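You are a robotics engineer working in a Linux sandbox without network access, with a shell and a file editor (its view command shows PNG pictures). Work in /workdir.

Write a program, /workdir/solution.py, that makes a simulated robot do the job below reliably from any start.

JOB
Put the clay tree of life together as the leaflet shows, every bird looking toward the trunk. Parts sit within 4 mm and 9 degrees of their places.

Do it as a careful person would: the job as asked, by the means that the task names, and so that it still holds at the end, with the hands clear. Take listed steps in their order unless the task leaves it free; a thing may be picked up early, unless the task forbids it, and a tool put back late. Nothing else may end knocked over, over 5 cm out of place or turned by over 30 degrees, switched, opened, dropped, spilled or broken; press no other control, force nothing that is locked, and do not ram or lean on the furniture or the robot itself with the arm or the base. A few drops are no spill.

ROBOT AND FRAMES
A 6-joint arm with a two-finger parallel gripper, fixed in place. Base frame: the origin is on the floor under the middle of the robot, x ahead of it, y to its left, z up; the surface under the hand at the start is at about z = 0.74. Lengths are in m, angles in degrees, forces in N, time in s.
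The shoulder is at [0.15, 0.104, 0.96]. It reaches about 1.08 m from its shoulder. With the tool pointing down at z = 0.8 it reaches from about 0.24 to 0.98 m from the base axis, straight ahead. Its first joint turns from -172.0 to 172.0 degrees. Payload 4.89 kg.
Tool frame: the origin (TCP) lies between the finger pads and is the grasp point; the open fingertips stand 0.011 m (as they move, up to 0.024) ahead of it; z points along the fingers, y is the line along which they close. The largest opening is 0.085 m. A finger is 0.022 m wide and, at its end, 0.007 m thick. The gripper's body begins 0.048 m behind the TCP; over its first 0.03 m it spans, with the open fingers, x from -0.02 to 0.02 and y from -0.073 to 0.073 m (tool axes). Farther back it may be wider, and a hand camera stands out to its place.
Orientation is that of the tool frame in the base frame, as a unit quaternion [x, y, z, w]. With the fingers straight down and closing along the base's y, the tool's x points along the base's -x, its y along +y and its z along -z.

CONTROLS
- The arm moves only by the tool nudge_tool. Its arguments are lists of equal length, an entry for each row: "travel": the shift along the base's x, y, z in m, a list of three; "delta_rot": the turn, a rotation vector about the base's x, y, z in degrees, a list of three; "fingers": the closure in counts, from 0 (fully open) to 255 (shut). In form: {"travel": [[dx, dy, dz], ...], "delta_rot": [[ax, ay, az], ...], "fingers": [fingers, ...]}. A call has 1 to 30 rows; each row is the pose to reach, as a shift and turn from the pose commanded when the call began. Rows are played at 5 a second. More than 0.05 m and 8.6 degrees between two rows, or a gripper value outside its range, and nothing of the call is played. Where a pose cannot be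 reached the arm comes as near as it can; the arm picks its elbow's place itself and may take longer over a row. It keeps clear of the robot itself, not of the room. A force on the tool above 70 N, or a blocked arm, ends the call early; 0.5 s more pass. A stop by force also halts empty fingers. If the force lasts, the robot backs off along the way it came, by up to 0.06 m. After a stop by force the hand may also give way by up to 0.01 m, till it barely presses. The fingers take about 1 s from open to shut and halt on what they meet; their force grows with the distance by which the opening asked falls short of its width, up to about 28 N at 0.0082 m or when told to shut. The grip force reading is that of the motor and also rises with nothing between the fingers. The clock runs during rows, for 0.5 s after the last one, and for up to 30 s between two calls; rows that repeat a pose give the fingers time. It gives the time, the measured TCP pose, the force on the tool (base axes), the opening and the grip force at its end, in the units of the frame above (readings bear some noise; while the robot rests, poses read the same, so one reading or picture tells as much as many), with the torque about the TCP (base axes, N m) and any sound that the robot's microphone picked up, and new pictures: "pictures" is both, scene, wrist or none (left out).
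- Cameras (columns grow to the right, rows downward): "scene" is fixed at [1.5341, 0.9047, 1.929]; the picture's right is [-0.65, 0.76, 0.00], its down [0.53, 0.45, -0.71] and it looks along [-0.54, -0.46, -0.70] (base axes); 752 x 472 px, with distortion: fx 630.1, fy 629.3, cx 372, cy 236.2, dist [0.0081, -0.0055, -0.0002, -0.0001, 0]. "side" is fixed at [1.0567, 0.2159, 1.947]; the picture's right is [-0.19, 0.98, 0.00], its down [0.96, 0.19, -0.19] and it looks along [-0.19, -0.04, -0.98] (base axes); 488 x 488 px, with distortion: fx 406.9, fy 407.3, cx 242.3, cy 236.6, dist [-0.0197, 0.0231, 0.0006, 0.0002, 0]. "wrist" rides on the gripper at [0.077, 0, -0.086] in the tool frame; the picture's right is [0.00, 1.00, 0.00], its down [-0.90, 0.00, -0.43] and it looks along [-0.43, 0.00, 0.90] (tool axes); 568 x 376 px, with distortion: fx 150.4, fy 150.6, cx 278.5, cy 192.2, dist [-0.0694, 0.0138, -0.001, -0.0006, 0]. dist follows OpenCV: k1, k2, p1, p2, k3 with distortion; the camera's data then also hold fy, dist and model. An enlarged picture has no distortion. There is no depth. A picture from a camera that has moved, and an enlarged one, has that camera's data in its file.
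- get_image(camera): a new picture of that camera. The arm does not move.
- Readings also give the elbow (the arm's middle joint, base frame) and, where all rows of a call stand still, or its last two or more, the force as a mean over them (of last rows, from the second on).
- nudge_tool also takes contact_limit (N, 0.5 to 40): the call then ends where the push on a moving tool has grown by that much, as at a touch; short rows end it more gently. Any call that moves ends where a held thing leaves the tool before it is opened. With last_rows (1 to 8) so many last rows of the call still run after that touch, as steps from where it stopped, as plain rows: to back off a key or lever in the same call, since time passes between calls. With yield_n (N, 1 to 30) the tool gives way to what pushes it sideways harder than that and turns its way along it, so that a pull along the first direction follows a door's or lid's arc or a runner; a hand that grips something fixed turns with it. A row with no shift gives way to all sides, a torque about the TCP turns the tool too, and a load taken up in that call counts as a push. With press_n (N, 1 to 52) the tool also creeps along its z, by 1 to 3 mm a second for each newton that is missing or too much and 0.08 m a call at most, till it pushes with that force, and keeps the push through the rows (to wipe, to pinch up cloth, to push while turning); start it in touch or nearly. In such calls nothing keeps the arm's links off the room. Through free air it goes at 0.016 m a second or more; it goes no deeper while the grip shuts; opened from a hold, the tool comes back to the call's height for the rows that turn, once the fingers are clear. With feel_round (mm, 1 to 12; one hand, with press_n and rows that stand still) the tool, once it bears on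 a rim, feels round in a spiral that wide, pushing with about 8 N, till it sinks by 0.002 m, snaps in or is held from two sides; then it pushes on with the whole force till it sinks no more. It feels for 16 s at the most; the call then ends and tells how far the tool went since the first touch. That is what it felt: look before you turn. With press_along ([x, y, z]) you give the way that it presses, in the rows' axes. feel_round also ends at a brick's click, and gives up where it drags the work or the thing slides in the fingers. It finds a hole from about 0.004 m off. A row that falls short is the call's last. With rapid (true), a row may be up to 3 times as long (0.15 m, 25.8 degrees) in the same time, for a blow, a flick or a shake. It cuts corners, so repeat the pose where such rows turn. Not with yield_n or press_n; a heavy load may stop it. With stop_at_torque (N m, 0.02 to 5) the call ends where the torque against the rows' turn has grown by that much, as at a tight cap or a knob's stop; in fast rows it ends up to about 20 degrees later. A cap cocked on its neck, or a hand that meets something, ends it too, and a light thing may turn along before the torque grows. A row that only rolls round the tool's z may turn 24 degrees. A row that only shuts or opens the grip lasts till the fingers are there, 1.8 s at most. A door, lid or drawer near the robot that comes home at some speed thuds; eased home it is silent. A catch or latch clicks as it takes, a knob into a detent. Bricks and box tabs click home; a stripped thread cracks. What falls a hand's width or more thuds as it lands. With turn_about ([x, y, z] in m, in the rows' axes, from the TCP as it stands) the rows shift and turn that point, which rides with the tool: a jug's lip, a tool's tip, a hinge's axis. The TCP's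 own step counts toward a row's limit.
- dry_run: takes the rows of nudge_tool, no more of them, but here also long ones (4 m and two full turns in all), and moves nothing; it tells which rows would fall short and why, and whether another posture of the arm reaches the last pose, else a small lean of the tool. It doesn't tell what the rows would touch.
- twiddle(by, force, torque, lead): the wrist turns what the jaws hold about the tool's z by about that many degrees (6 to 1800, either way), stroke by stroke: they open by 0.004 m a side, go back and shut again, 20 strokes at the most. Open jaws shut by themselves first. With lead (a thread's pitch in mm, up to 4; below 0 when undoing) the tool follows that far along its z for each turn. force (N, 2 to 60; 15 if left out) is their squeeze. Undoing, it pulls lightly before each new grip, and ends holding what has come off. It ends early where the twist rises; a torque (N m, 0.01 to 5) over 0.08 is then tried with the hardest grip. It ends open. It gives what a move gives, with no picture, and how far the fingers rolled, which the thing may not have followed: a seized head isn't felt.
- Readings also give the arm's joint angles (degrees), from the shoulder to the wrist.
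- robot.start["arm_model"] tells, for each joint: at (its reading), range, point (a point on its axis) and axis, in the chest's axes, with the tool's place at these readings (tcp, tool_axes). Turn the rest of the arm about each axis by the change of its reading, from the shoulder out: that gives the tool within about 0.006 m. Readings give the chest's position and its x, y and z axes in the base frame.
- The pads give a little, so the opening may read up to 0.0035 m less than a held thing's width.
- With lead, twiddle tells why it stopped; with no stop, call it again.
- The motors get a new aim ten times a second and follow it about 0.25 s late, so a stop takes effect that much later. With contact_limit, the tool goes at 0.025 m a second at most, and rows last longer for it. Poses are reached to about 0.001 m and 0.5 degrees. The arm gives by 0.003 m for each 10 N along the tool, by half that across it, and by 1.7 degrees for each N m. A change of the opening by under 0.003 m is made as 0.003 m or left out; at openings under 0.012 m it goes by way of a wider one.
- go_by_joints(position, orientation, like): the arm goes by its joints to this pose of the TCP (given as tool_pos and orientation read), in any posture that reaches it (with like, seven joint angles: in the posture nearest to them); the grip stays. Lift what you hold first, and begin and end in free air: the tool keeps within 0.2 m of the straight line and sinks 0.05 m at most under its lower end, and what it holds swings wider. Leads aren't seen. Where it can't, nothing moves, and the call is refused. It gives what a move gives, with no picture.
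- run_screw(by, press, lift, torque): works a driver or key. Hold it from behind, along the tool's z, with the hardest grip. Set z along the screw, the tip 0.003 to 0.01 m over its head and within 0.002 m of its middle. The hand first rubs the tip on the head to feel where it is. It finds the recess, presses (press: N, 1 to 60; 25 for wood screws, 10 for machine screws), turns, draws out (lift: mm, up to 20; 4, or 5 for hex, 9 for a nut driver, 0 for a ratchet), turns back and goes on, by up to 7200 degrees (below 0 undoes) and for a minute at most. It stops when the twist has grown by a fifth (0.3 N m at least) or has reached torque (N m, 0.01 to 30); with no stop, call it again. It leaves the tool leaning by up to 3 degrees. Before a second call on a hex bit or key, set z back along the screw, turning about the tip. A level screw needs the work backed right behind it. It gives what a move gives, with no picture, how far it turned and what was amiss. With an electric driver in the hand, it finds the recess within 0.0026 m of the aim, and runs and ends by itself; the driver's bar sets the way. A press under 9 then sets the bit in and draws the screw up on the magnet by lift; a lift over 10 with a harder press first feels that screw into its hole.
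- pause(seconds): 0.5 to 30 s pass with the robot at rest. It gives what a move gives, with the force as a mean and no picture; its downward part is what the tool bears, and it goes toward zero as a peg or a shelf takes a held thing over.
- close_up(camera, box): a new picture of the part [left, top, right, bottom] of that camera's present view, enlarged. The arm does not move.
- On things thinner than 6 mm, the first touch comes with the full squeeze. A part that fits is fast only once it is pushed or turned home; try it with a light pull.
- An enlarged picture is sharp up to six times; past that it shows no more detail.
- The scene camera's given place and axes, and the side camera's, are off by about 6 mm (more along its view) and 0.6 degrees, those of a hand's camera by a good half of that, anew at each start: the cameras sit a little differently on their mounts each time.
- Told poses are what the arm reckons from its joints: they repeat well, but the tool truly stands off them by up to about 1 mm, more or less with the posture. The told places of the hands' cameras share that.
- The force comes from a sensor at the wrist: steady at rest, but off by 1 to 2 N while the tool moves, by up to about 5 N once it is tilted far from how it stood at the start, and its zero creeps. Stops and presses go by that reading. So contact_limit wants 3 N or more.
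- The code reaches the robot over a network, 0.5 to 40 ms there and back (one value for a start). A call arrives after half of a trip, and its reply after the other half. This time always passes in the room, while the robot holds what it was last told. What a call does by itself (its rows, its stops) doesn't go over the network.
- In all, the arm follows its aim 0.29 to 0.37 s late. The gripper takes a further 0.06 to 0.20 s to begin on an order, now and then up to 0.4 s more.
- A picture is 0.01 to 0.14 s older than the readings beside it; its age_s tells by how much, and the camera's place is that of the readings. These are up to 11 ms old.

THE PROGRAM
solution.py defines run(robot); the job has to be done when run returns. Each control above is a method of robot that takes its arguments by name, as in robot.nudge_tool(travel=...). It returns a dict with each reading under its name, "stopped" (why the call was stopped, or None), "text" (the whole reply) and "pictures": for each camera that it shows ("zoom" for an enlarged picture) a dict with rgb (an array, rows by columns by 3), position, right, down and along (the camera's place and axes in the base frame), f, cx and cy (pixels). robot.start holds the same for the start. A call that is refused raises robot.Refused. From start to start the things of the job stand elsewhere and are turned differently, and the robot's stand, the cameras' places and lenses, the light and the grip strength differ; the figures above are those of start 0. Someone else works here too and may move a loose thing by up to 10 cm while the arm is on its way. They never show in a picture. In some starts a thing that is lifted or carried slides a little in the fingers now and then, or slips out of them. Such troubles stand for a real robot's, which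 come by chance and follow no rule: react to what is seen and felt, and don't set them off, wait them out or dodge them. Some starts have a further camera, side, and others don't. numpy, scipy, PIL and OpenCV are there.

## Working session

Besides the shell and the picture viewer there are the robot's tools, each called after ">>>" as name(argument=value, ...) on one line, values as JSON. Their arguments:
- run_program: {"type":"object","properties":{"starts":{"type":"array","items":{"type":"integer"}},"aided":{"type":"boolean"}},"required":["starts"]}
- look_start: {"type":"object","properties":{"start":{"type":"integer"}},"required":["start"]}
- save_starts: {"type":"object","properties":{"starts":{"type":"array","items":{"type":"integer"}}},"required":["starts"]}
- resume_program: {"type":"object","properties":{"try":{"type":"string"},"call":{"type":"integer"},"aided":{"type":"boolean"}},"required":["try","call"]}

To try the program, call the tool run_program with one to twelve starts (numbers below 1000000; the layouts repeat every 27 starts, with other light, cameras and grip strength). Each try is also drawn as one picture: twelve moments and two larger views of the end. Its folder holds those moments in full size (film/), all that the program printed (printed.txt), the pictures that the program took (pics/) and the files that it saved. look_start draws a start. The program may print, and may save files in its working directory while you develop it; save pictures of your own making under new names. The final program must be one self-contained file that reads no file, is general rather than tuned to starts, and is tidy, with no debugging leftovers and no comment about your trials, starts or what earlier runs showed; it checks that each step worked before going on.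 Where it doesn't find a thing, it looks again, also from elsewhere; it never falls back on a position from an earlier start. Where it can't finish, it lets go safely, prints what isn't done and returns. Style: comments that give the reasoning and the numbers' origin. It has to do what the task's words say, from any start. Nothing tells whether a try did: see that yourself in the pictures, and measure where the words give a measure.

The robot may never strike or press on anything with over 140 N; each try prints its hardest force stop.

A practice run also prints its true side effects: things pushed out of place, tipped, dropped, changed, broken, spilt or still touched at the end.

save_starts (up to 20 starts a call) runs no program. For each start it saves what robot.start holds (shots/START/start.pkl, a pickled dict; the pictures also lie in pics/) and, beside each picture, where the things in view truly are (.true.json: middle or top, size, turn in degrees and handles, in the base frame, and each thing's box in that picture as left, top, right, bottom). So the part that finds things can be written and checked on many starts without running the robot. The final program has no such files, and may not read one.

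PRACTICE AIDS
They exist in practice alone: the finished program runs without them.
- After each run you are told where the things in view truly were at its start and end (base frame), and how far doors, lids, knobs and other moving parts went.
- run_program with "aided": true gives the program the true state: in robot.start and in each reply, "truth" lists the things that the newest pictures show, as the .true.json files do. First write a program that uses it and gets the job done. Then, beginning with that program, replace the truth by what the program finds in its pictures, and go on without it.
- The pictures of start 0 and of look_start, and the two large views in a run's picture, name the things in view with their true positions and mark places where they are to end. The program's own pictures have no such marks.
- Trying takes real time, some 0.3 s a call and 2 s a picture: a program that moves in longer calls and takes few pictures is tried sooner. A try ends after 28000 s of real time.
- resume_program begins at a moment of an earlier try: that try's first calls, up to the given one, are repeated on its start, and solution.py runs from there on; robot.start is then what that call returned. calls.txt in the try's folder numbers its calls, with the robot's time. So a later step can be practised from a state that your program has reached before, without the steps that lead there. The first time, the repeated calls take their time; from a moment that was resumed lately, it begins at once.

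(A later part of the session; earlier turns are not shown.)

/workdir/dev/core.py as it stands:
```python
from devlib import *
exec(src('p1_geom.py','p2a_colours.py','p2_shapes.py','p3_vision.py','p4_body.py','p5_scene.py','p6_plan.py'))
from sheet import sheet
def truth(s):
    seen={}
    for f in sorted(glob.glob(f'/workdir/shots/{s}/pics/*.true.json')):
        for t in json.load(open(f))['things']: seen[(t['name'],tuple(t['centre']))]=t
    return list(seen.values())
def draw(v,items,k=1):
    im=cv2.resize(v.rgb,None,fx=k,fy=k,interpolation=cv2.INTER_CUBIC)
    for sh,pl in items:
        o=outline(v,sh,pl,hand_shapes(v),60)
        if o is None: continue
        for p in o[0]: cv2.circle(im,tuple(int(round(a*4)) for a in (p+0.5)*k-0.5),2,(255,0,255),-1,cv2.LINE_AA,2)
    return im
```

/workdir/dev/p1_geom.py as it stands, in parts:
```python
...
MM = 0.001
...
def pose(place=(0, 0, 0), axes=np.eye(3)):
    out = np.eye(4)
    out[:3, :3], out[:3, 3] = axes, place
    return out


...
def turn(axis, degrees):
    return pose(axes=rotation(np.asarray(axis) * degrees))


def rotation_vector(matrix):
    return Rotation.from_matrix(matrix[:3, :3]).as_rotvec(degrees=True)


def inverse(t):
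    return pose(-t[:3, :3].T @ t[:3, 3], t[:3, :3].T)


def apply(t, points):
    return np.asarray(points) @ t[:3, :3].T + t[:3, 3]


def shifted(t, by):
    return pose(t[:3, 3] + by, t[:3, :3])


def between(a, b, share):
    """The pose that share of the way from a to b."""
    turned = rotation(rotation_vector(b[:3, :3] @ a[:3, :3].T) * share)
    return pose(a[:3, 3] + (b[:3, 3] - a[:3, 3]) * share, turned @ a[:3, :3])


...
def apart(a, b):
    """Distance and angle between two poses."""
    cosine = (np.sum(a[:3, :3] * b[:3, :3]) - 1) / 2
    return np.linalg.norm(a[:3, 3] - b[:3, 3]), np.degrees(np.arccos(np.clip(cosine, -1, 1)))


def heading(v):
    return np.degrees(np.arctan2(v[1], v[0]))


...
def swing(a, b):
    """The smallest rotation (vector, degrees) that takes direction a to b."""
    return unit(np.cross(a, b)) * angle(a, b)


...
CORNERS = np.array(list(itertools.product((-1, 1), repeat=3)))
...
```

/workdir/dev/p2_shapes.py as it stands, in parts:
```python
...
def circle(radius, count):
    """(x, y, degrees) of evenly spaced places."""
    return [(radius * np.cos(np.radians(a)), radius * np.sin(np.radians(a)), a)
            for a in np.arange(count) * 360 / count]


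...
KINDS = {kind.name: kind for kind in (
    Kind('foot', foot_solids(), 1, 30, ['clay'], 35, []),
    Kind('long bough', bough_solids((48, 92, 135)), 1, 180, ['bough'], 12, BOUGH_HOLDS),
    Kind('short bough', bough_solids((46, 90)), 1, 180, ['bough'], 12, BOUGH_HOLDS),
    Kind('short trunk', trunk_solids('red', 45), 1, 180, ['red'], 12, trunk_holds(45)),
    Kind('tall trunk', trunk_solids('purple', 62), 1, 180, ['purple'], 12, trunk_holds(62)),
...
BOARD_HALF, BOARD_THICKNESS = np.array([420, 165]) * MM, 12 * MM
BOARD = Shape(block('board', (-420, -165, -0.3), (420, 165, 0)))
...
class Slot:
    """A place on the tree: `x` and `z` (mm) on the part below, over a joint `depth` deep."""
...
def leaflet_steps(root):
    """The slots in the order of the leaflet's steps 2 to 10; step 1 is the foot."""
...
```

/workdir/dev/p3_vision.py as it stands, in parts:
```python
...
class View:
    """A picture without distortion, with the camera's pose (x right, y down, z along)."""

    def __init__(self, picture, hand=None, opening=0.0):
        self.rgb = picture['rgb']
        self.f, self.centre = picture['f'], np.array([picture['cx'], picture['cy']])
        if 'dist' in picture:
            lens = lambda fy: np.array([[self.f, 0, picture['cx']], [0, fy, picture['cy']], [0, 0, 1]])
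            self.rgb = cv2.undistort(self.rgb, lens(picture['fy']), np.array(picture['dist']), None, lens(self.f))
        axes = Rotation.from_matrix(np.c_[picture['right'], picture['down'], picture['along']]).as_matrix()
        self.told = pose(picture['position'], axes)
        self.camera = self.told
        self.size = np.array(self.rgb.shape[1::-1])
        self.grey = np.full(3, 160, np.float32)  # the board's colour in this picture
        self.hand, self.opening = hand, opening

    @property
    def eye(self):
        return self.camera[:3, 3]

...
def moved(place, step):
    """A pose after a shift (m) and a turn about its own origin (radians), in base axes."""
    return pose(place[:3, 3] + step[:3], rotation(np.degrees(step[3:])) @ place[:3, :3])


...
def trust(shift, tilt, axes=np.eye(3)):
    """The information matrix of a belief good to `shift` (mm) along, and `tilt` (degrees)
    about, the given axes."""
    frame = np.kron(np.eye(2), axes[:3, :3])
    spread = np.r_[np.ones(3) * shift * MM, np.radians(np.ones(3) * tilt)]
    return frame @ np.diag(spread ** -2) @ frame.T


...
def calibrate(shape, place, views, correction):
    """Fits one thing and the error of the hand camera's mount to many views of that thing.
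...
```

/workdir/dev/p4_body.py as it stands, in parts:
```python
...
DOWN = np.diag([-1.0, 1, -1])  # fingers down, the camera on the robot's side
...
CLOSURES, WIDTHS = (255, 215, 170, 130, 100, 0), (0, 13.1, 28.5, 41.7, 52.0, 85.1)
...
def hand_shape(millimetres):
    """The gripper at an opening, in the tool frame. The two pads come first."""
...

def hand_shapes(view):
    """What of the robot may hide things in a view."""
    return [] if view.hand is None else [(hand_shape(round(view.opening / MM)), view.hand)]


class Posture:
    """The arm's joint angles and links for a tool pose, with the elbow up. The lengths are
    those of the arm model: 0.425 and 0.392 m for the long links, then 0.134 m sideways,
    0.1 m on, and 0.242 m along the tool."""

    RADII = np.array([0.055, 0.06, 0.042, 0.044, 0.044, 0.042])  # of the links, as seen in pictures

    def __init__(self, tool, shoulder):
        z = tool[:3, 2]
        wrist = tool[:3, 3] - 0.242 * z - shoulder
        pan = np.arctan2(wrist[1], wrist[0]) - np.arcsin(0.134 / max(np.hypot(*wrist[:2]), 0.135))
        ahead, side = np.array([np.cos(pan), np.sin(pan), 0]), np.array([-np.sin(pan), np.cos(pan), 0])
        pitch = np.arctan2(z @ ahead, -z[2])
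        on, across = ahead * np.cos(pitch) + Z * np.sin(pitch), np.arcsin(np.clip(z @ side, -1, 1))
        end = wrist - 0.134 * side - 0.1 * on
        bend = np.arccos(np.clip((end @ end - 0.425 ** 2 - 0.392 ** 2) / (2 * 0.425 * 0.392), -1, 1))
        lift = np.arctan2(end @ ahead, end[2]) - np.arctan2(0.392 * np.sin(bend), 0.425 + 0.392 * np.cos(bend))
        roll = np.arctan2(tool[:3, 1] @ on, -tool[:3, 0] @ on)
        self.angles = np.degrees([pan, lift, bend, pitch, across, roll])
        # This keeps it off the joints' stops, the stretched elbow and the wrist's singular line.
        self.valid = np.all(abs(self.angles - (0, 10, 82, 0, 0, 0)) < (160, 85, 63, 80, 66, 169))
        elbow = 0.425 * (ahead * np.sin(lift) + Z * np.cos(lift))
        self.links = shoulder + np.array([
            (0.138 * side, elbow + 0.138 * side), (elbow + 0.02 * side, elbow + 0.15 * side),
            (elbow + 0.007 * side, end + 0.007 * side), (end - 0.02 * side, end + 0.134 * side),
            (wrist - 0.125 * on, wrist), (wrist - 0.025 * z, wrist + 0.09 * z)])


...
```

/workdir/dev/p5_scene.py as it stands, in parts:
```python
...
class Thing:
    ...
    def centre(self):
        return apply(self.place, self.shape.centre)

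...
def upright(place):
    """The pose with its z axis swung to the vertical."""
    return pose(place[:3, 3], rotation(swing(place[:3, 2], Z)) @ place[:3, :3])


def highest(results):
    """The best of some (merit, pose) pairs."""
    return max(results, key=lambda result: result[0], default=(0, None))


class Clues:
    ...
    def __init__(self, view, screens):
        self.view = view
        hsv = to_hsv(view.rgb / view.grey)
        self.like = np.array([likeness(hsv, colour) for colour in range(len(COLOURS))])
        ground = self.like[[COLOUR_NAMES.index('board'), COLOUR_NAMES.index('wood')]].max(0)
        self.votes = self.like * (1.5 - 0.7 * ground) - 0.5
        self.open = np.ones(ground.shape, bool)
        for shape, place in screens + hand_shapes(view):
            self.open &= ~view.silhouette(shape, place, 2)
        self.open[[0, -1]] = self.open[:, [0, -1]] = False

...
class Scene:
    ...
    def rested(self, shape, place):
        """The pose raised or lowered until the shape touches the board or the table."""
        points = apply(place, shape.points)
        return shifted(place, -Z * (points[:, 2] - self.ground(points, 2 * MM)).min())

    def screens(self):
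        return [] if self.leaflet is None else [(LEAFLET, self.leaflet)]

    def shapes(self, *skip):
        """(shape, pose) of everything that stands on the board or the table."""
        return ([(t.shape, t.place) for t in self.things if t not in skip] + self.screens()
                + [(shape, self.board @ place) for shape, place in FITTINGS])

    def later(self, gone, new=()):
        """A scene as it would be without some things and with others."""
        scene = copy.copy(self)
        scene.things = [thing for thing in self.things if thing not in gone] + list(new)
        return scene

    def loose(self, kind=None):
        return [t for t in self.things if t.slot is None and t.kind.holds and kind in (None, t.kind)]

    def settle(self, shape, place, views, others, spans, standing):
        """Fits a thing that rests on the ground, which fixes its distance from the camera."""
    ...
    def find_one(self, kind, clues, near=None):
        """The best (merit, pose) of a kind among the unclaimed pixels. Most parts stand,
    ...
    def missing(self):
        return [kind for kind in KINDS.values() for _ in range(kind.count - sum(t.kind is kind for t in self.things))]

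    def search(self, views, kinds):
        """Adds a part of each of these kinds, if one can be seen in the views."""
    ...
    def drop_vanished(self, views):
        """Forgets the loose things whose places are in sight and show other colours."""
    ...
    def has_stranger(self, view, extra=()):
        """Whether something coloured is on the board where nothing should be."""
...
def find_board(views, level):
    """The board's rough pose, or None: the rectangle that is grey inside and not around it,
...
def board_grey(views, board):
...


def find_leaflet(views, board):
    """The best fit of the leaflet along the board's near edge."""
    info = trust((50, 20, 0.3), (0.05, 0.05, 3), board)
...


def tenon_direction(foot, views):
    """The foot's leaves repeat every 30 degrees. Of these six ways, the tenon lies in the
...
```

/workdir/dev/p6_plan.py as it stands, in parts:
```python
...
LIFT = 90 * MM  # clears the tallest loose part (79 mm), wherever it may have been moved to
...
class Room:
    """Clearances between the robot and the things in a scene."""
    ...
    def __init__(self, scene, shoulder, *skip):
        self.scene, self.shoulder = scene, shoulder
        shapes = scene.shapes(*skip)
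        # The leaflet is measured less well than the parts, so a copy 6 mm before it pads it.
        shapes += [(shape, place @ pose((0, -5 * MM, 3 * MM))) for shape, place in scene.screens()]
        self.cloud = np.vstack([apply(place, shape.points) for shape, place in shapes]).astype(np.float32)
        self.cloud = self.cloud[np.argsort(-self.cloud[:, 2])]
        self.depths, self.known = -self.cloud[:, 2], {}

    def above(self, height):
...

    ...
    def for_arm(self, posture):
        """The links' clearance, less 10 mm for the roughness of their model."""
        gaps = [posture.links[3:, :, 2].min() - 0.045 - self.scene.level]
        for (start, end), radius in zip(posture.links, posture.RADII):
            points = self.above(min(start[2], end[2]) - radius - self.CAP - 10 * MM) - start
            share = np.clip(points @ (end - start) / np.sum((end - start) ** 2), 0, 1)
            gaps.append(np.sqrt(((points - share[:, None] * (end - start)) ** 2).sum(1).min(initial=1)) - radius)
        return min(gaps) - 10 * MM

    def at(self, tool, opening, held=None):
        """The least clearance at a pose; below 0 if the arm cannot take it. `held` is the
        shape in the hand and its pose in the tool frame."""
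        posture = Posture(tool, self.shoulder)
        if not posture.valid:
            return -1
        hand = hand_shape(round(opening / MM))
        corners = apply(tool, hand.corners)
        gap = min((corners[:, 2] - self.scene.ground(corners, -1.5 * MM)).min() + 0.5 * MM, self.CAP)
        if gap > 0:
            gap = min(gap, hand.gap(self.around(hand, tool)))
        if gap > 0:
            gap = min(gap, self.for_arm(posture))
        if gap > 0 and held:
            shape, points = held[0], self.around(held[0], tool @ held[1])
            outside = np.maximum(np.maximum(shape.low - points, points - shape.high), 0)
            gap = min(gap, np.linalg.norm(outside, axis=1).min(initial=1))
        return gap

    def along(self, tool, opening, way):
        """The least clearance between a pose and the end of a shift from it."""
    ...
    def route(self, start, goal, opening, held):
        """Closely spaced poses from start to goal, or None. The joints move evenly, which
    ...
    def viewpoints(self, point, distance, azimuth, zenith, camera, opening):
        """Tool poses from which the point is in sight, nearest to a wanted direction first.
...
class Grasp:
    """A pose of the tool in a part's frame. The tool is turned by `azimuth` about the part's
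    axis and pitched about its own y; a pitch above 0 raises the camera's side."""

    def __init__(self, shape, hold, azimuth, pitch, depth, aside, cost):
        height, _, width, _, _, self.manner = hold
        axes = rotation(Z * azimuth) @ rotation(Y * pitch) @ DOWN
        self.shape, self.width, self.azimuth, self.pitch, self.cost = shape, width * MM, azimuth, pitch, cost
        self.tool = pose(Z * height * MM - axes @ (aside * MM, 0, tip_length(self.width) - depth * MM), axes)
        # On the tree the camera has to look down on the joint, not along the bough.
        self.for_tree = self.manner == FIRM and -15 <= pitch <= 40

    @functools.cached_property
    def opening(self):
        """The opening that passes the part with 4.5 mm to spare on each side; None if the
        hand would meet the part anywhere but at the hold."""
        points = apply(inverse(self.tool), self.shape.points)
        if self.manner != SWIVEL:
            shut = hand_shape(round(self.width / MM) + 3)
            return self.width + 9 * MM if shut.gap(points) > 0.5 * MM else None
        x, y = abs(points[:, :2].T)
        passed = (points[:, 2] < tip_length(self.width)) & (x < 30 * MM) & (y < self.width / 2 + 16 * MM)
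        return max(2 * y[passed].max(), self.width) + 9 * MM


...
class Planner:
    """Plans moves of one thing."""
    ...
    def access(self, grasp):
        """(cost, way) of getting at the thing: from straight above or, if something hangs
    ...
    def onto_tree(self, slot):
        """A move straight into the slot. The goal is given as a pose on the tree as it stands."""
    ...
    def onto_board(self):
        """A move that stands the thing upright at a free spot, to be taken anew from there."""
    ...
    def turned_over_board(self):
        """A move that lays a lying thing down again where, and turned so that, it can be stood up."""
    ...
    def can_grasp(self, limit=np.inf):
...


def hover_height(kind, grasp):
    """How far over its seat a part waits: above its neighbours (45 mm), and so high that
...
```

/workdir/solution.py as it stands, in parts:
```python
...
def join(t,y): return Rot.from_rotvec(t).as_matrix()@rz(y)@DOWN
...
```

View /workdir/runs/008_start12/pics/000_scene.png

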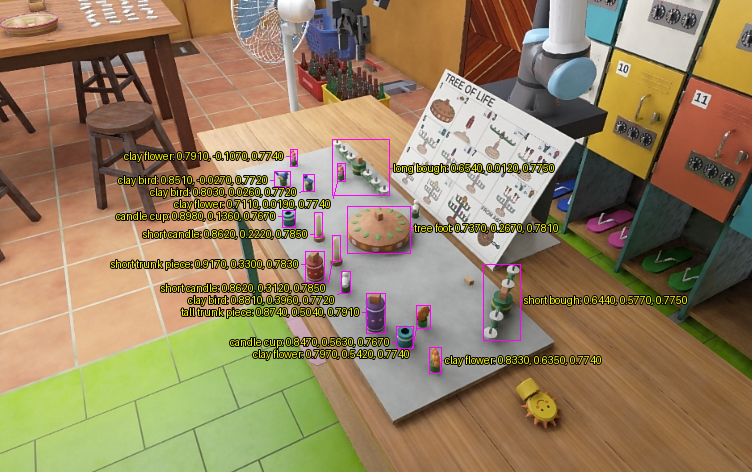

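```bash
cd /workdir/dev; export OMP_NUM_THREADS=1 OPENBLAS_NUM_THREADS=1
python - <<'EOF'
s=open('p6_plan.py').read()
s=s.replace('''        # The leaflet is measured less well than the parts, so a copy 6 mm before it pads it.
        shapes += [(shape, place @ pose((0, -5 * MM, 3 * MM))) for shape, place in scene.screens()]''','''        # The leaflet is measured less well than the parts, so a copy 3 mm before it pads it.
        shapes += [(shape, place @ pose((0, -2 * MM, 2 * MM))) for shape, place in scene.screens()]''')
s=s.replace('''"""The links' clearance, less 10 mm for the roughness of their model."""''','''"""The links' clearance. As their model is rough, the last 15 mm count for a third."""''')
s=s.replace("        return min(gaps) - 10 * MM","        return max(min(gaps) - 10 * MM, min(gaps) / 3)")
s=s.replace(".min() + 0.5 * MM, self.CAP)",".min() + MM, self.CAP)")
open('p6_plan.py','w').write(s)
s=open('p4_body.py').read()
s=s.replace("RADII = np.array([0.055, 0.06, 0.042,","RADII = np.array([0.055, 0.06, 0.039,")
s=s.replace('''def hand_shapes(view):
    """What of the robot may hide things in a view."""
    return [] if view.hand is None else [(hand_shape(round(view.opening / MM)), view.hand)]


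''','')
open('p4_body.py','w').write(s)
s=open('p3_vision.py').read()
s=s.replace("def __init__(self, picture, hand=None, opening=0.0):","def __init__(self, picture):")
s=s.replace("        self.hand, self.opening = hand, opening\n","        self.hand = None  # the tool's pose, for a picture of the hand's camera\n        self.screens = []  # (shape, pose) of the hand and its load, which hide things\n")
s=s.replace("hand_shapes(v)","v.screens")
open('p3_vision.py','w').write(s)
s=open('p5_scene.py').read()
s=s.replace("hand_shapes(view)","view.screens")
open('p5_scene.py','w').write(s)
s=open('core.py').read()
s=s.replace("hand_shapes(v)","v.screens").replace("'p6_plan.py'","'p6_plan.py','p7_arm.py','p8_job.py'")
open('core.py','w').write(s)
EOF
cat > p7_arm.py <<'EOF'


# ---------------------------------------------------------------------------
# Driving the arm
# ---------------------------------------------------------------------------

class Mishap(Exception):
    """A step went wrong in a way that a new look and a new try may mend."""


class Arm:
    ROW_TURN = 7  # degrees; a row may turn 8.6
    LEG = 17  # rows to a leg, so that no call turns the tool by more than 120 degrees

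    def __init__(self, robot):
        self.robot, start = robot, robot.start
        self.note(start)
        self.aim, self.closure = self.tool, 0
        self.shoulder = np.add(start['chest position'], start['arm_model']['point'][0])
        self.lens = start['pictures'].get('wrist') or robot.get_image(camera='wrist')['pictures']['wrist']
        self.mount = inverse(self.tool) @ View(self.lens).told
        self.correction = np.eye(4)  # the error of the camera's mount
        self.grey = np.full(3, 160, np.float32)

    def note(self, reply):
        self.tool = pose(reply['tool_pos'], Rotation.from_quat(reply['orientation']).as_matrix())
        self.width, self.force = reply['width'], np.array(reply['contact_force'])

    def play(self, poses, **options):
        """Sends one call, and returns why it stopped early or None. Rows count from the pose
        last commanded, which is not told: `aim` tracks it, drawn gently toward the readings."""
        steps = [(p[:3, 3] - self.aim[:3, 3], rotation_vector(p[:3, :3] @ self.aim[:3, :3].T)) for p in poses]
        reply = self.robot.nudge_tool(travel=[shift.tolist() for shift, _ in steps],
                                      delta_rot=[turned.tolist() for _, turned in steps],
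                                      fingers=[self.closure] * len(poses), **options)
        self.note(reply)
        self.aim = self.tool if reply['stopped'] else between(poses[-1], self.tool, 0.3)
        return reply['stopped']

    def follow(self, path, pace=0.04):
        """Moves through free air, `pace` metres to a row, easing in and out and settling at the end."""
        path = [self.aim] + list(path)
        gone = np.cumsum([0] + [max(d / pace, a / self.ROW_TURN, 1e-6) for d, a in map(apart, path, path[1:])])
        legs = np.linspace(0, gone[-1], int(gone[-1] // self.LEG) + 2)
        for start, end in zip(legs, legs[1:]):
            count = int(np.ceil(end - start)) + 2
            speeds = np.minimum(np.minimum(np.arange(1, count + 1), np.arange(count, 0, -1)), 3)
            marks = np.interp(start + (end - start) * np.cumsum(speeds) / speeds.sum(), gone, range(len(path)))
            below = np.minimum(marks.astype(int), len(path) - 2)
            rows = [between(path[i], path[i + 1], mark - i) for i, mark in zip(below, marks)]
            stopped = self.play(rows + rows[-1:] * (2 if end == legs[-1] else 0))
            if stopped:
                raise Mishap(f'a move was stopped: {stopped}')

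    def feel(self, goal, step, limit):
        """Goes straight to a pose in short rows; returns why it stopped, as at a touch of `limit` N."""
        start = self.aim
        count = int(np.ceil(apart(start, goal)[0] / step + 0.01))
        rows = [between(start, goal, (i + 1) / count) for i in range(count)] + [goal]
        for first in range(0, len(rows), 30):
            stopped = self.play(rows[first:first + 30], contact_limit=limit)
            if stopped:
                return stopped
        return None

    def home_in(self, goal):
        """Gets to a pose within 0.4 mm sideways if it can. The joints stick over steps under
        about 1 mm, so a miss is mended by going up and coming anew."""
        self.follow([goal], 0.015)
        for _ in range(3):
            if np.linalg.norm((self.tool - goal)[:2, 3]) > 0.4 * MM:
                self.follow([shifted(goal, Z * 6 * MM), goal], 0.005)

    def prepare_fingers(self, opening):
        """Sets the opening that the fingers take during the next move; 0 is the hardest grip."""
        self.closure = int(np.interp(opening / MM, WIDTHS, CLOSURES))

    def move_fingers(self, opening):
        self.prepare_fingers(opening)
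        self.play([self.aim] * 2)

    def look(self, points, load=None):
        """An enlarged picture from the hand's camera that takes in these points."""
        lens, size = self.lens, np.array(self.lens['rgb'].shape[1::-1])
        local = apply(inverse(self.tool @ self.mount @ self.correction), points)
        local = np.c_[np.clip(local[:, :2] / np.maximum(local[:, 2:], 0.02), -1.3, 1.3), np.ones(len(local))]
        matrix = np.array([[lens['f'], 0, lens['cx']], [0, lens['fy'], lens['cy']], [0, 0, 1]])
        pixels = cv2.projectPoints(local, np.zeros(3), np.zeros(3), matrix, np.array(lens['dist'], float))[0][:, 0]
        middle = np.clip((pixels.max(0) + pixels.min(0)) / 2, 20, size - 20)
        half = np.maximum(np.ptp(pixels, axis=0), size / 6) / 2  # past six times it shows no more
        box = np.r_[np.maximum(middle - half, 0), np.minimum(middle + half, size)]
        view = View(self.robot.close_up(camera='wrist', box=[int(round(edge)) for edge in box])['pictures']['zoom'])
        view.camera, view.hand, view.grey = view.told @ self.correction, view.told @ inverse(self.mount), self.grey
        view.screens = [(hand_shape(round(self.width / MM)), view.hand)]
        view.screens += [(load[0], view.hand @ load[1])] if load else []
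        return view
EOF
cat > p8_job.py <<'EOF'


# ---------------------------------------------------------------------------
# The job
# ---------------------------------------------------------------------------

class GiveUp(Exception):
    """Nothing more can be tried."""


def cube(point, half):
    return point + CORNERS * half


class Job:
    TABLE = 0.74  # as told; the foot later gives the board's true level

    def __init__(self, robot):
        self.robot, self.arm = robot, Arm(robot)
        self.scene = Scene(pose((2, 0, self.TABLE + BOARD_THICKNESS)))
        self.root = Slot('foot', None, 0, 0, 0)
        self.steps = leaflet_steps(self.root)
        self.held, self.grip = None, None  # the thing in the fingers, and its pose in the tool frame
        self.thought_ahead = set()

    # ----- Getting about -----

    @property
    def load(self):
        return self.held and (self.held.shape, self.grip)

    def room(self):
        return Room(self.scene, self.arm.shoulder, self.held)

    def planner(self, thing, scene=None):
        return Planner(scene or self.scene, self.arm.shoulder, thing)

    def travel(self, goal, opening=None):
        """Goes to a pose in free air, if need be by way of poses above both ends. False if there is no way."""
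        arm, room = self.arm, self.room()
        widths = {arm.width, opening or arm.width}
        for up, down in itertools.product((0, 0.05, 0.13), repeat=2):
            start, end = shifted(arm.aim, Z * up), shifted(goal, Z * down)
            if min(room.at(tool, max(widths), self.load) for tool in (start, end)) < 0:
                continue
            path = room.route(start, end, max(widths), self.load)
            if path:
                if opening:
                    arm.prepare_fingers(opening)
                arm.follow(path + [goal], 0.03 if self.held else 0.045)
                return True
        return False

    def go(self, goal, opening=None):
        if not self.travel(goal, opening):
            raise Mishap('there is no free way for the hand')

    def look_from(self, point, distance, azimuth, zenith, points):
        """A list with one view of the points, taken from about that direction; empty if there is no such place."""
        arm = self.arm
        opening = arm.width if self.held else WIDTHS[-1] * MM
        places = self.room().viewpoints(point, distance, azimuth, zenith, arm.mount[:3, 3], opening)
        for tool in itertools.islice(places, 6):
            if self.travel(tool, None if self.held else opening):
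                return [arm.look(points, self.load)]
        return []

    # ----- Finding things -----

    def overview(self, round_=0):
        """Views of the whole board and the table round it; each round looks from other sides."""
        board = self.scene.board
        plans = ([(x, 0, 90, 15) for x in (-0.36, -0.12, 0.12, 0.36)],
                 [(x, 0, 90 - 70 * np.sign(x), 25) for x in (-0.48, -0.27, -0.09, 0.09, 0.27, 0.48)],
                 [(x, -0.05, 90 + 90 * np.sign(x), 38) for x in (-0.5, -0.3, -0.05, 0.05, 0.3, 0.5)])
        plan = plans[round_ % 3][::1 if apply(inverse(board), self.arm.tool[:3, 3])[0] < 0 else -1]
        return [view for x, y, azimuth, zenith in plan for view in
                self.look_from(apply(board, (x, y, 0)), 0.43, heading(board[:3, 0]) + azimuth, zenith,
                               apply(board, (x, y, 0) + CORNERS * (0.19, 0.23, 0)))]

    def locate_board(self):
        """From the fixed cameras or, failing that, with the hand's camera from high above."""
        level, arm = self.scene.level, self.arm
        views = [View(picture) for name, picture in self.robot.start['pictures'].items() if name != 'wrist']
        for pan in (None, 0, 40, -40):
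            if pan is not None:
                self.go(shifted(turn(Z, pan) @ pose((0.55, 0, 0.25), DOWN), arm.shoulder))
                views.append(View(self.robot.get_image(camera='wrist')['pictures']['wrist']))
            board = find_board(views, level)
            if board is not None:
                return board
        raise GiveUp('the board was not found')

    def views_round_foot(self):
        foot, ahead = self.root.thing, heading(self.scene.board[:3, 1])
        sides = ((-140, 28), (-70, 8), (0, 25), (70, 8), (140, 25))
        sides = sides[::1 if Posture(self.arm.tool, self.arm.shoulder).angles[5] > 0 else -1]
        return [view for turned, zenith in sides for view in
                self.look_from(foot.centre, 0.24, ahead + turned, zenith, cube(foot.centre, (0.065, 0.065, 0.03)))]

    def first_survey(self):
        """Finds the board, the leaflet and the foot, sets the camera right on the foot, and finds the parts."""
        arm, scene = self.arm, self.scene
        arm.follow([shifted(arm.aim, Z * max(self.TABLE + 0.38 - arm.aim[2, 3], 0))])  # above the leaflet
        scene.board = self.locate_board()
        for round_ in range(3):
            views = self.overview(round_)
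            arm.grey[:] = board_grey(views, scene.board)
            self.fit_board(views)
            scene.search(views, [self.root.kind])
            if scene.things:
                break
        else:
            raise GiveUp('the foot was not found')
        foot = self.root.thing = scene.things[0]
        foot.slot = self.root
        scene.search(views, [KINDS['tall trunk']])  # the only part that the hand might meet meanwhile
        close = self.views_round_foot()
        foot.place, arm.correction = calibrate(foot.shape, foot.place, close, arm.correction)
        foot.place = tenon_direction(upright(foot.place), close)
        for view in views:
            view.camera = view.told @ arm.correction
        scene.board[2, 3] = foot.place[2, 3]
        self.fit_board(views)
        scene.things = [foot]
        scene.search(views, scene.missing())
        for round_ in (1, 2):
            if scene.missing():
                scene.search(self.overview(round_), scene.missing())

    def fit_board(self, views):
        scene = self.scene
        info = trust((30, 30, 0.01), (0.01, 0.01, 3))
        scene.board = fit(BOARD, scene.board, views, scene.screens(), (25, 12, 6, 3), info=info).place
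        scene.leaflet = find_leaflet(views, scene.board).place

    def survey(self):
        """Looks the table over again, after something has moved or fallen."""
        scene = self.scene
        for round_ in range(3):
            views = self.overview(round_)
            if round_ == 0:
                scene.drop_vanished(views)
            scene.search(views, scene.missing())
            if not scene.missing():
                return

    def inspect(self, thing):
        """Settles what a doubtful thing is and how it lies, from two sides."""
        scene, half = self.scene, thing.shape.radius + 25 * MM
        toward = heading(self.arm.shoulder - thing.centre)
        distance = max(0.22, 2.2 * thing.shape.radius)
        views = [view for turned in (-50, 50) for view in
                 self.look_from(thing.centre, distance, toward + turned, 32, cube(thing.centre, (half, half, 0.02)))]
        scene.things.remove(thing)
        merit, place = scene.find_one(thing.kind, scene.clues(views), thing.centre)
        if merit < 0.68:
            scene.phantoms.append(thing)
            raise Mishap(f'what looked like the {thing.kind.name} is not')
        thing.place, thing.views, thing.doubtful = place, views, False
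        scene.things.append(thing)

    def confirm(self, thing):
        """Measures a thing from where the hand waits over it."""
        scene, kind = self.scene, thing.kind
        half = min(thing.shape.radius, 0.11) + 12 * MM
        view = self.arm.look(cube(thing.centre, (half, half, thing.shape.centre[2])))
        others, standing = scene.later([thing]), thing.tilt < 2
        clues = others.clues([view])
        spins = np.arange(0, kind.symmetry or 1, 180 if 'bough' in kind.name else 45) if standing else [0]
        merit, place = highest(others.judge(thing.shape, thing.place @ turn(Z, spin), clues, others.shapes(),
                                            (5, 3, 2, 1), standing) for spin in spins)
        if merit < 0.8:
            scene.things.remove(thing)
            raise Mishap(f'the {kind.name} is no longer where it was')
        if not standing:
            place = scene.settle(thing.shape, place, [view] + thing.views, others.shapes(), (2, 1), False).place
        thing.place = place
        if scene.has_stranger(view):
            raise Mishap(f'something has come near the {kind.name}')

    # ----- Taking and setting down -----

    def take(self, move):
        """Picks the thing up. False if it turned out to stand so that the move needs a new plan."""
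        arm, thing, grasp = self.arm, move.thing, move.grasp
        planned = thing.place
        self.go(shifted(planned @ grasp.tool, move.way), grasp.opening)
        self.confirm(thing)
        distance, turned = apart(planned, thing.place)
        if distance > 5 * MM or turned > 15 or self.planner(thing).access(grasp)[1] is None:
            return False
        tool = thing.place @ grasp.tool
        arm.follow([shifted(tool, move.way)], 0.01)
        if arm.feel(tool, 4 * MM, 4) and apart(arm.tool, tool)[0] > 2 * MM:
            arm.follow([shifted(tool, move.way)], 0.02)
            scene.things.remove(thing)
            raise Mishap(f'the hand met something on its way to the {thing.kind.name}')
        grip = inverse(arm.tool) @ thing.place
        arm.move_fingers(0)
        if not grasp.holds_at(arm.width):
            arm.move_fingers(grasp.opening)
            arm.follow([shifted(tool, move.way)], 0.02)
            self.scene.things.remove(thing)
            raise Mishap(f'the fingers missed the {thing.kind.name}')
        self.held, self.grip, thing.views = thing, grip, []
        arm.follow([shifted(arm.aim, move.way)], 0.012)
        return True

    def look_at_load(self, points=()):
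        """Measures how the thing sits in the fingers, in a view that takes in these points too."""
        arm, shape = self.arm, self.held.shape
        near = shape.points[abs(shape.points[:, 0]) < 0.055][::7]
        view = arm.look(np.vstack([apply(arm.tool @ self.grip, 1.15 * (near - shape.centre) + shape.centre), *points]))
        expected, others = view.hand @ self.grip, []
        firm = fit(shape, expected, [view], others, (2, 1), info=trust((1, 0.5, 0.5), (0.7, 0.7, 3), view.hand))
        free = fit(shape, expected, [view], others, (8, 5, 3, 2, 1), info=trust((5, 1, 4), (3, 10, 12), view.hand))
        found = free if free.agreement > firm.agreement + 0.04 else firm
        self.grip = inverse(view.hand) @ found.place
        view.screens.append((shape, found.place))
        if found.agreement < 0.5:
            raise Mishap(f'the {self.held.kind.name} is not in the fingers as it should be')
        return view

    def let_go(self, grasp, rise):
        arm, thing = self.arm, self.held
        thing.place = arm.tool @ self.grip
        arm.move_fingers(grasp.opening)
        self.held = None
        arm.follow([shifted(arm.aim, Z * rise)], 0.012)

    def set_down(self, move):
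        """Puts the thing in the fingers on the board."""
        arm, scene, thing = self.arm, self.scene, self.held
        self.go(shifted(move.goal @ inverse(self.grip), Z * LIFT))
        spot = apply(move.goal, thing.shape.centre)
        view = self.look_at_load([cube(spot, (0.03, 0.03, 0))])
        if scene.later([thing]).has_stranger(view):
            raise Mishap('the place for it is no longer free')
        tool = move.goal @ inverse(self.grip)
        arm.follow([shifted(tool, Z * LIFT)], 0.01)
        if not arm.feel(shifted(tool, Z * 4 * MM), 4 * MM, 4):
            arm.feel(shifted(tool, -Z * 3 * MM), 0.6 * MM, 3)
        if arm.tool[2, 3] > tool[2, 3] + 5 * MM:
            arm.follow([shifted(tool, Z * LIFT)], 0.02)
            raise Mishap('the place for it is no longer free')
        self.let_go(move.grasp, LIFT)
        thing.place = scene.rested(thing.shape, thing.place if thing.tilt > 30 else upright(thing.place))
        self.confirm(thing)

    # ----- Building -----

    def measure_seat(self, slot, view):
        """Refits the part below a slot."""
        below = slot.parent.thing
        others = self.scene.shapes(below, self.held)
        info = trust((1.5, 1.5, 0.5), (0.5, 0.7, 1.5), below.place)
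        found = fit(below.shape, below.place, [view], others, (5, 3, 2, 1), info=info)
        if found.agreement < 0.45:
            raise Mishap(f'the {below.kind.name} is no longer where it was')
        below.place = found.place

    def mount(self, move, slot):
        """Puts the thing in the fingers into its slot."""
        arm, thing, grasp = self.arm, self.held, move.grasp
        way_round = turn(Z, heading((inverse(slot.seat()) @ move.goal)[:3, 0]))
        height = hover_height(thing.kind, grasp)
        for round_ in range(4):
            self.go(shifted(slot.seat() @ way_round @ inverse(self.grip), Z * height))
            seat = slot.seat()
            view = self.look_at_load([cube(seat[:3, 3], (0.022, 0.022, 0.012))])
            self.measure_seat(slot, view)
            seat = slot.seat()
            tool, axis = seat @ way_round @ inverse(self.grip), seat[:3, 2]
            if self.room().along(tool, grasp.opening, axis * height) < 0.5 * MM:
                raise Mishap(f'the {thing.kind.name} has slid too far in the fingers')
            if self.insert(tool, axis, slot.depth, round_):
                break
            arm.follow([shifted(tool, axis * height)], 0.015)
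        else:
            raise Mishap(f'the {thing.kind.name} would not go in')
        self.let_go(grasp, height)
        thing.slot, slot.thing = slot, thing
        self.check(slot, [arm.look(cube(thing.centre, np.minimum(thing.shape.radius, 0.09) * np.array([1, 1, 0.5])))])

    def insert(self, tool, axis, depth, round_):
        """Lowers the part onto its joint; True if it went all the way."""
        arm = self.arm
        offsets = [(0, 0)] + [(x, y) for x, y, _ in circle(0.9, 6)] * (round_ > 0)
        for x, y in offsets:
            aim = shifted(tool, np.array([x, y, 0]) * MM)
            arm.home_in(shifted(aim, axis * (depth + 4 * MM)))
            arm.feel(shifted(aim, -axis * 1.5 * MM), 0.8 * MM, 3)
            if (arm.tool - tool)[:3, 3] @ axis < 2.5 * MM:
                return True
        return False

    def check(self, slot, views):
        """Measures a part on the tree against its seat."""
        thing, seat = slot.thing, slot.seat()
        info = trust((1.5, 1.5, 1), (1, 1, 3), thing.place)
        found = fit(thing.shape, thing.place, views, self.scene.shapes(thing), (4, 2, 1), info=info)
        thing.place = found.place
        if found.agreement < 0.45:
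            raise Mishap(f'the {thing.kind.name} does not sit right')

    def shift(self, things):
        """Moves one of these things to a free place on the board; False if none can be moved."""
        moves = [self.planner(thing).onto_board() for thing in things]
        if not any(moves):
            moves = [self.planner(thing).turned_over_board() for thing in things if thing.tilt > 30]
        if not any(moves):
            return False
        move = min(filter(None, moves), key=lambda move: move.cost)
        if self.take(move):
            self.set_down(move)
        return True

    def endangered(self):
        """The loose parts that the tree would bar the way to by the time of their turn."""
        found = []
        for thing in self.scene.loose():
            last = max(i for i, slot in enumerate(self.steps) if slot.kind is thing.kind)
            tree = [Thing(slot.kind, slot.seat()) for slot in self.steps[:last] if slot.thing is None]
            scene = self.scene.later([other for other in self.scene.loose() if other is not thing], tree)
            if thing not in self.thought_ahead and not self.planner(thing, scene).can_grasp(4):
                found.append(thing)
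        return found

    def advance(self, slot):
        """Does the next thing that brings a part into this slot."""
        scene = self.scene
        for thing in scene.loose():
            if thing.doubtful:
                return self.inspect(thing)
        if 'trunk' in slot.kind.name:
            for thing in self.endangered():
                if self.shift([thing]):
                    return
        things = scene.loose(slot.kind)
        if not things:
            raise Mishap(f'the {slot.kind.name} was not found')
        moves = [self.planner(thing).onto_tree(slot) for thing in things]
        if any(moves):
            move = min(filter(None, moves), key=lambda move: move.cost)
            if self.take(move):
                self.mount(move, slot)
                print(f'Placed the {slot.kind.name}.')
        elif not self.shift(things):
            raise GiveUp(f'the {slot.kind.name} cannot be taken')

    def recover(self):
        if self.held:
            raise GiveUp('holding')
        self.survey()

    def build(self):
        self.first_survey()
        for _ in range(60):
            slot = next((slot for slot in self.steps if slot.thing is None), None)
            if slot is None:
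                return
            try:
                self.advance(slot)
            except Mishap as mishap:
                print(f'Looking again: {mishap}.')
                self.recover()
        raise GiveUp('too many tries')


def run(robot):
    job = Job(robot)
    try:
        job.build()
    except (GiveUp, Mishap) as reason:
        print(f'Not done: {reason}.')
EOF
sed -i 's/^            scene.things.remove(thing)\n            raise Mishap(f.the hand met//' p8_job.py
python - <<'EOF'
s=open('p8_job.py').read()
s=s.replace("""            scene.things.remove(thing)
            raise Mishap(f'the hand met""","""            self.scene.things.remove(thing)
            raise Mishap(f'the hand met""")
open('p8_job.py','w').write(s)
s=open('p6_plan.py').read()
s=s.replace('''    @functools.cached_property
    def opening(self):''','''    def holds_at(self, width):
        """Whether the fingers, shut to this width, may have the part as planned."""
        return 0.7 * self.width - MM < width < self.opening - 6 * MM

    @functools.cached_property
    def opening(self):''')
open('p6_plan.py','w').write(s)
EOF
cat > hooks.py <<'EOF'


# ======================= development hooks (not in the final file) =======================
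import pickle, time, traceback
LOG=dict(views=[],events=[]); JOB=[None]; TRUTH=[None]
def _f(v,k=1000,n=1): return '('+','.join(f'{x*k:.{n}f}' for x in np.ravel(v))+')'
def _rel(a,b):
    d=inverse(a)@b; return _f(d[:3,3])+_f(rotation_vector(d),1)
def say(*a):
    with open('log.txt','a') as f: print(f'[{_T[0]:6.1f}]',*a,file=f)
_T=[0]
_note=Arm.note
def note(self,reply):
    _note(self,reply); _T[0]=reply.get('t',0); self.reply=reply
    txt=reply.get('text','')
    for w in ('click','thud','crack','sound','snap'):
        if w in txt: say('   TEXT',[l for l in txt.splitlines() if w in l]); break
Arm.note=note
_look=Arm.look
def look(self,points,load=None):
    v=_look(self,points,load); v.n=len(LOG['views']); J=JOB[0]
    LOG['views'].append(dict(rgb=cv2.imencode('.png',v.rgb)[1],f=v.f,centre=v.centre,told=v.told,camera=v.camera,hand=v.hand,grey=v.grey.copy(),width=self.width,t=_T[0],
        things=[(t.kind.name,t.place,t.slot is not None) for t in J.scene.things],board=J.scene.board.copy(),leaflet=J.scene.leaflet,held=J.held and (J.held.kind.name,J.grip,J.scene.things.index(J.held) if J.held in J.scene.things else -1)))
    return v
Arm.look=look
_feel=Arm.feel
def feel(self,goal,step,limit):
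    a=self.tool; r=_feel(self,goal,step,limit)
    say(f'   feel from {_f((a-goal)[:3,3])} to {_f((self.tool-goal)[:3,3])} F{_f(self.force,1)}',(r or '')[:60]); return r
Arm.feel=feel
_mf=Arm.move_fingers
def mf(self,o):
    _mf(self,o); say(f'   fingers {o*1000:.0f} -> {self.width*1000:.1f} F{_f(self.force,1)}')
Arm.move_fingers=mf
_fit=fit
FITS=[]
def fit(shape,place,views,*a,**k):
    r=_fit(shape,place,views,*a,**k); FITS.append((r,place)); del FITS[:-6]; return r
def wrapm(cls,name,before=None,after=None):
    orig=getattr(cls,name)
    def w(self,*a,**k):
        c=before(self,*a,**k) if before else None
        try: r=orig(self,*a,**k)
        except Exception as e:
            if after: after(self,c,e,*a,**k)
            raise
        if after: after(self,c,r,*a,**k)
        return r
    setattr(cls,name,w)
def _things(J): return '; '.join(f'{t.kind.name}{_f(t.centre,1,3)}{t.tilt:.0f}{"?"*bool(t.doubtful)}' for t in J.scene.loose())+' MISSING '+str([k.name for k in J.scene.missing()])
def _nv(): return f'v{len(LOG["views"])-1}'
wrapm(Job,'first_survey',None,lambda J,c,r:say('survey',_nv(),'corr',_rel(np.eye(4),J.arm.correction),'foot',J.root.thing and _f(J.root.thing.place[:3,3],1,4),J.root.thing and round(heading(J.root.thing.place[:3,0]),1),_things(J)))
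wrapm(Job,'survey',None,lambda J,c,r:say('resurvey',_nv(),_things(J)))
wrapm(Job,'inspect',lambda J,t:t.place,lambda J,c,r,t:say('inspect',_nv(),t.kind.name,_rel(c,t.place),f'tilt {t.tilt:.0f}',r or ''))
wrapm(Job,'take',lambda J,m:say(f'TAKE {m.thing.kind.name} at {_f(m.thing.centre,1,3)} cost {m.cost:.1f} az {m.grasp.azimuth} pitch {m.grasp.pitch} w {m.grasp.width*1000:.0f} manner {m.grasp.manner}'))
_judge=Scene.judge; MER=[]
def judge(self,*a,**k):
    r=_judge(self,*a,**k); MER.append(round(float(r[0]),2)); del MER[:-8]; return r
Scene.judge=judge
wrapm(Job,'confirm',lambda J,t:(MER.clear(),t.place)[1],lambda J,c,r,t:say('   confirm',_nv(),_rel(c,t.place),MER,r or ''))
wrapm(Job,'look_at_load',lambda J,*a:J.grip,lambda J,c,r,*a:say('   load',_nv(),_rel(c,J.grip),' | '.join(f'{f.agreement:.2f}/{f.count} {_rel(p,f.place)}' for f,p in FITS[-2:]),f'w {J.arm.width*1000:.1f}'))
wrapm(Job,'measure_seat',lambda J,s,v:s.seat(),lambda J,c,r,s,v:say('   seat',_rel(c,s.seat()),f'{FITS[-1][0].agreement:.2f}/{FITS[-1][0].count}','tilt',_f(swing(Z,s.seat()[:3,2]),1)))
wrapm(Job,'check',lambda J,s,v:s.thing.place,lambda J,c,r,s,v:say('   check',_nv(),'moved',_rel(c,FITS[-1][0].place),'off seat',_rel(s.seat(),FITS[-1][0].place),f'{FITS[-1][0].agreement:.2f}/{FITS[-1][0].count}'))
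_print=print
def print(*a,**k):
    _print(*a,**k)
    if 'file' not in k: say('>>',*a)
_init=Job.__init__
def init(self,robot):
    _init(self,robot); JOB[0]=self
Job.__init__=init
_run=run
def run(robot):
    try: _run(robot)
    except Exception: print(traceback.format_exc())
    finally:
        J=JOB[0]; LOG['things']=[(t.kind.name,t.place,t.slot is not None) for t in J.scene.things]
        pickle.dump(LOG,open('views.pkl','wb')); say('cpu',time.process_time())
EOF
cat > make.py <<'EOF'
import sys
from devlib import src
parts=['p1_geom.py','p2a_colours.py','p2_shapes.py','p3_vision.py','p4_body.py','p5_scene.py','p6_plan.py','p7_arm.py','p8_job.py']
import os
if os.path.exists('p0_head.py'): parts.insert(0,'p0_head.py')
text=''.join(open(p).read() for p in parts+sys.argv[1:])
compile(text,'solution.py','exec'); open('/workdir/solution.py','w').write(text); print(text.count('\n'),'lines')
EOF
python make.py hooks.py; python -m pyflakes ../solution.py 2>&1 | head
```

```text
1915 lines
python3.13: No module named pyflakes
```

>>> run_program(starts=[1,6])

```text
start 1: the program ran to its end; ended at 1364 s after 703 calls; force stops 0; side effects: none; picture: runs/009_start1/film.png
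truly, at the start (base frame, m): tree foot middle [0.635, 0.123, 0.781], turned 89.0 degrees; short trunk piece middle [0.68, 0.292, 0.783], turned -60.0 degrees; long bough middle [0.55, -0.131, 0.775], turned 89.0 degrees; clay flower middle [0.829, 0.028, 0.774], turned -77.0 degrees; clay bird middle [0.791, -0.022, 0.772], turned 97.0 degrees; candle cup middle [0.783, -0.131, 0.767], turned 104.0 degrees; short candle middle [0.76, 0.076, 0.785], turned 89.0 degrees; clay flower middle [0.769, -0.206, 0.774], turned -120.0 degrees; clay bird middle [0.62, -0.219, 0.772], turned 31.0 degrees; candle cup middle [0.632, 0.0, 0.767], turned -78.0 degrees; short candle middle [0.761, 0.166, 0.785], turned 89.0 degrees; tall trunk piece middle [0.609, 0.378, 0.791], turned 168.0 degrees; short bough middle [0.557, 0.349, 0.775], turned 89.0 degrees; clay flower middle [0.784, 0.342, 0.774], turned 125.0 degrees; clay bird middle [0.532, 0.183, 0.772], turned 1.0 degrees; clay flower middle [0.773, 0.413, 0.774], turned 157.0 degrees
truly, at the end (base frame, m): tree foot middle [0.635, 0.123, 0.781], turned 89.0 degrees; short trunk piece middle [0.635, 0.123, 0.825], turned -92.0 degrees; long bough middle [0.635, 0.123, 0.862], turned 87.0 degrees; clay flower middle [0.633, 0.075, 0.885], turned -94.0 degrees; clay bird middle [0.641, 0.215, 0.883], turned -97.0 degrees; candle cup middle [0.627, -0.012, 0.878], turned 161.0 degrees; short candle middle [0.76, 0.076, 0.785], turned 89.0 degrees; clay flower middle [0.638, 0.171, 0.886], turned -94.0 degrees; clay bird middle [0.63, 0.031, 0.883], turned 86.0 degrees; candle cup middle [0.605, 0.219, 0.767], turned -79.0 degrees; short candle middle [0.761, 0.166, 0.785], turned 89.0 degrees; tall trunk piece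 middle [0.636, 0.123, 0.908], turned 87.0 degrees; short bough middle [0.557, 0.349, 0.775], turned 89.0 degrees; clay flower middle [0.784, 0.342, 0.774], turned 125.0 degrees; clay bird middle [0.532, 0.183, 0.772], turned 1.0 degrees; clay flower middle [0.773, 0.413, 0.774], turned 157.0 degrees
rt bough.
Looking again: something has come near the short bough.
Looking again: something has come near the short bough.
Looking again: something has come near the short bough.
Looking again: something has come near the short bough.
Looking again: something has come near the short bough.
Looking again: something has come near the short bough.
Looking again: something has come near the short bough.
Looking again: something has come near the short bough.
Looking again: something has come near the short bough.
Looking again: something has come near the short bough.
Looking again: something has come near the short bough.
Looking again: something has come near the short bough.
Looking again: something has come near the short bough.
Looking again: something has come near the short bough.
Looking again: something has come near the short bough.
Looking again: something has come near the short bough.
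Looking again: something has come near the short bough.
Looking again: something has come near the short bough.
Looking again: something has come near the short bough.
Looking again: something has come near the short bough.
Looking again: something has come near the short bough.
Looking again: something has come near the short bough.
Looking again: something has come near the short bough.
Looking again: something has come near the short bough.
Looking again: something has come near the short bough.
Looking again: something has come near the short bough.
Looking again: something has come near the short bough.
Looking again: something has come near the short bough.
Looking again: something has come near the short bough.
Looking again: something has come near the short bough.
Looking again: something has come near the short bough.
Looking again: something has come near the short bough.
Looking again: something has come near the short bough.
Looking again: something has come near the short bough.
Looking again: something has come near the short bough.
Looking again: something has come near the short bough.
Looking again: something has come near the short bough.
Looking again: something has come near the short bough.
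Looking again: something has come near the short bough.
Looking again: something has come near the short bough.
Looking again: something has come near the short bough.
Looking again: something has come near the short bough.
Looking again: something has come near the short bough.
Looking again: something has come near the short bough.
Not done: too many tries.

start 6: the program ran to its end; ended at 679 s after 272 calls; force stops 0; side effects: none; picture: runs/009_start6/film.png
truly, at the start (base frame, m): tree foot middle [0.631, 0.305, 0.781], turned 91.0 degrees; short trunk piece middle [0.791, 0.22, 0.783], turned 169.0 degrees; long bough middle [0.555, 0.048, 0.775], turned 91.0 degrees; clay flower middle [0.641, 0.078, 0.774], turned -95.0 degrees; clay bird middle [0.816, 0.164, 0.772], turned 45.0 degrees; candle cup middle [0.781, 0.097, 0.767], turned -8.0 degrees; short candle middle [0.757, 0.262, 0.785], turned 91.0 degrees; clay flower middle [0.789, 0.007, 0.774], turned -31.0 degrees; clay bird middle [0.637, -0.061, 0.772], turned 98.0 degrees; candle cup middle [0.725, 0.501, 0.767], turned -99.0 degrees; short candle middle [0.755, 0.352, 0.785], turned 91.0 degrees; tall trunk piece middle [0.738, 0.661, 0.791], turned -11.0 degrees; short bough middle [0.642, 0.633, 0.775], turned 85.0 degrees; clay flower middle [0.822, 0.326, 0.774], turned -153.0 degrees; clay bird middle [0.539, 0.671, 0.772], turned 61.0 degrees; clay flower middle [0.591, 0.569, 0.774], turned 87.0 degrees
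truly, at the end (base frame, m): tree foot middle [0.631, 0.305, 0.781], turned 91.0 degrees; short trunk piece middle [0.631, 0.304, 0.825], turned -88.0 degrees; long bough middle [0.631, 0.304, 0.862], turned 92.0 degrees; clay flower middle [0.629, 0.352, 0.885], turned -88.0 degrees; clay bird middle [0.634, 0.212, 0.883], turned 92.0 degrees; candle cup middle [0.626, 0.439, 0.878], turned 52.0 degrees; short candle middle [0.626, 0.438, 0.911], turned 156.0 degrees; clay flower middle [0.633, 0.256, 0.885], turned -88.0 degrees; clay bird middle [0.627, 0.396, 0.883], turned -88.0 degrees; candle cup middle [0.636, 0.169, 0.878], turned -47.0 degrees; short candle middle [0.636, 0.169, 0.911], turned 2.0 degrees; tall trunk piece middle [0.631, 0.304, 0.908], turned -88.0 degrees; short bough middle [0.631, 0.304, 0.954], turned 91.0 degrees; clay flower middle [0.63, 0.35, 0.977], turned -90.0 degrees; clay bird middle [0.631, 0.214, 0.975], turned 91.0 degrees; clay flower middle [0.631, 0.258, 0.977], turned 91.0 degrees
Placed the short trunk.
Placed the long bough.
Placed the pink flower.
Placed the pink flower.
Placed the blue bird.
Placed the blue bird.
Placed the cup.
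Placed the cup.
Placed the tall trunk.
Placed the short bough.
Placed the orange flower.
Placed the orange flower.
Placed the white bird.
Placed the white bird.
Placed the sun.
Placed the candle.
Placed the candle.
```

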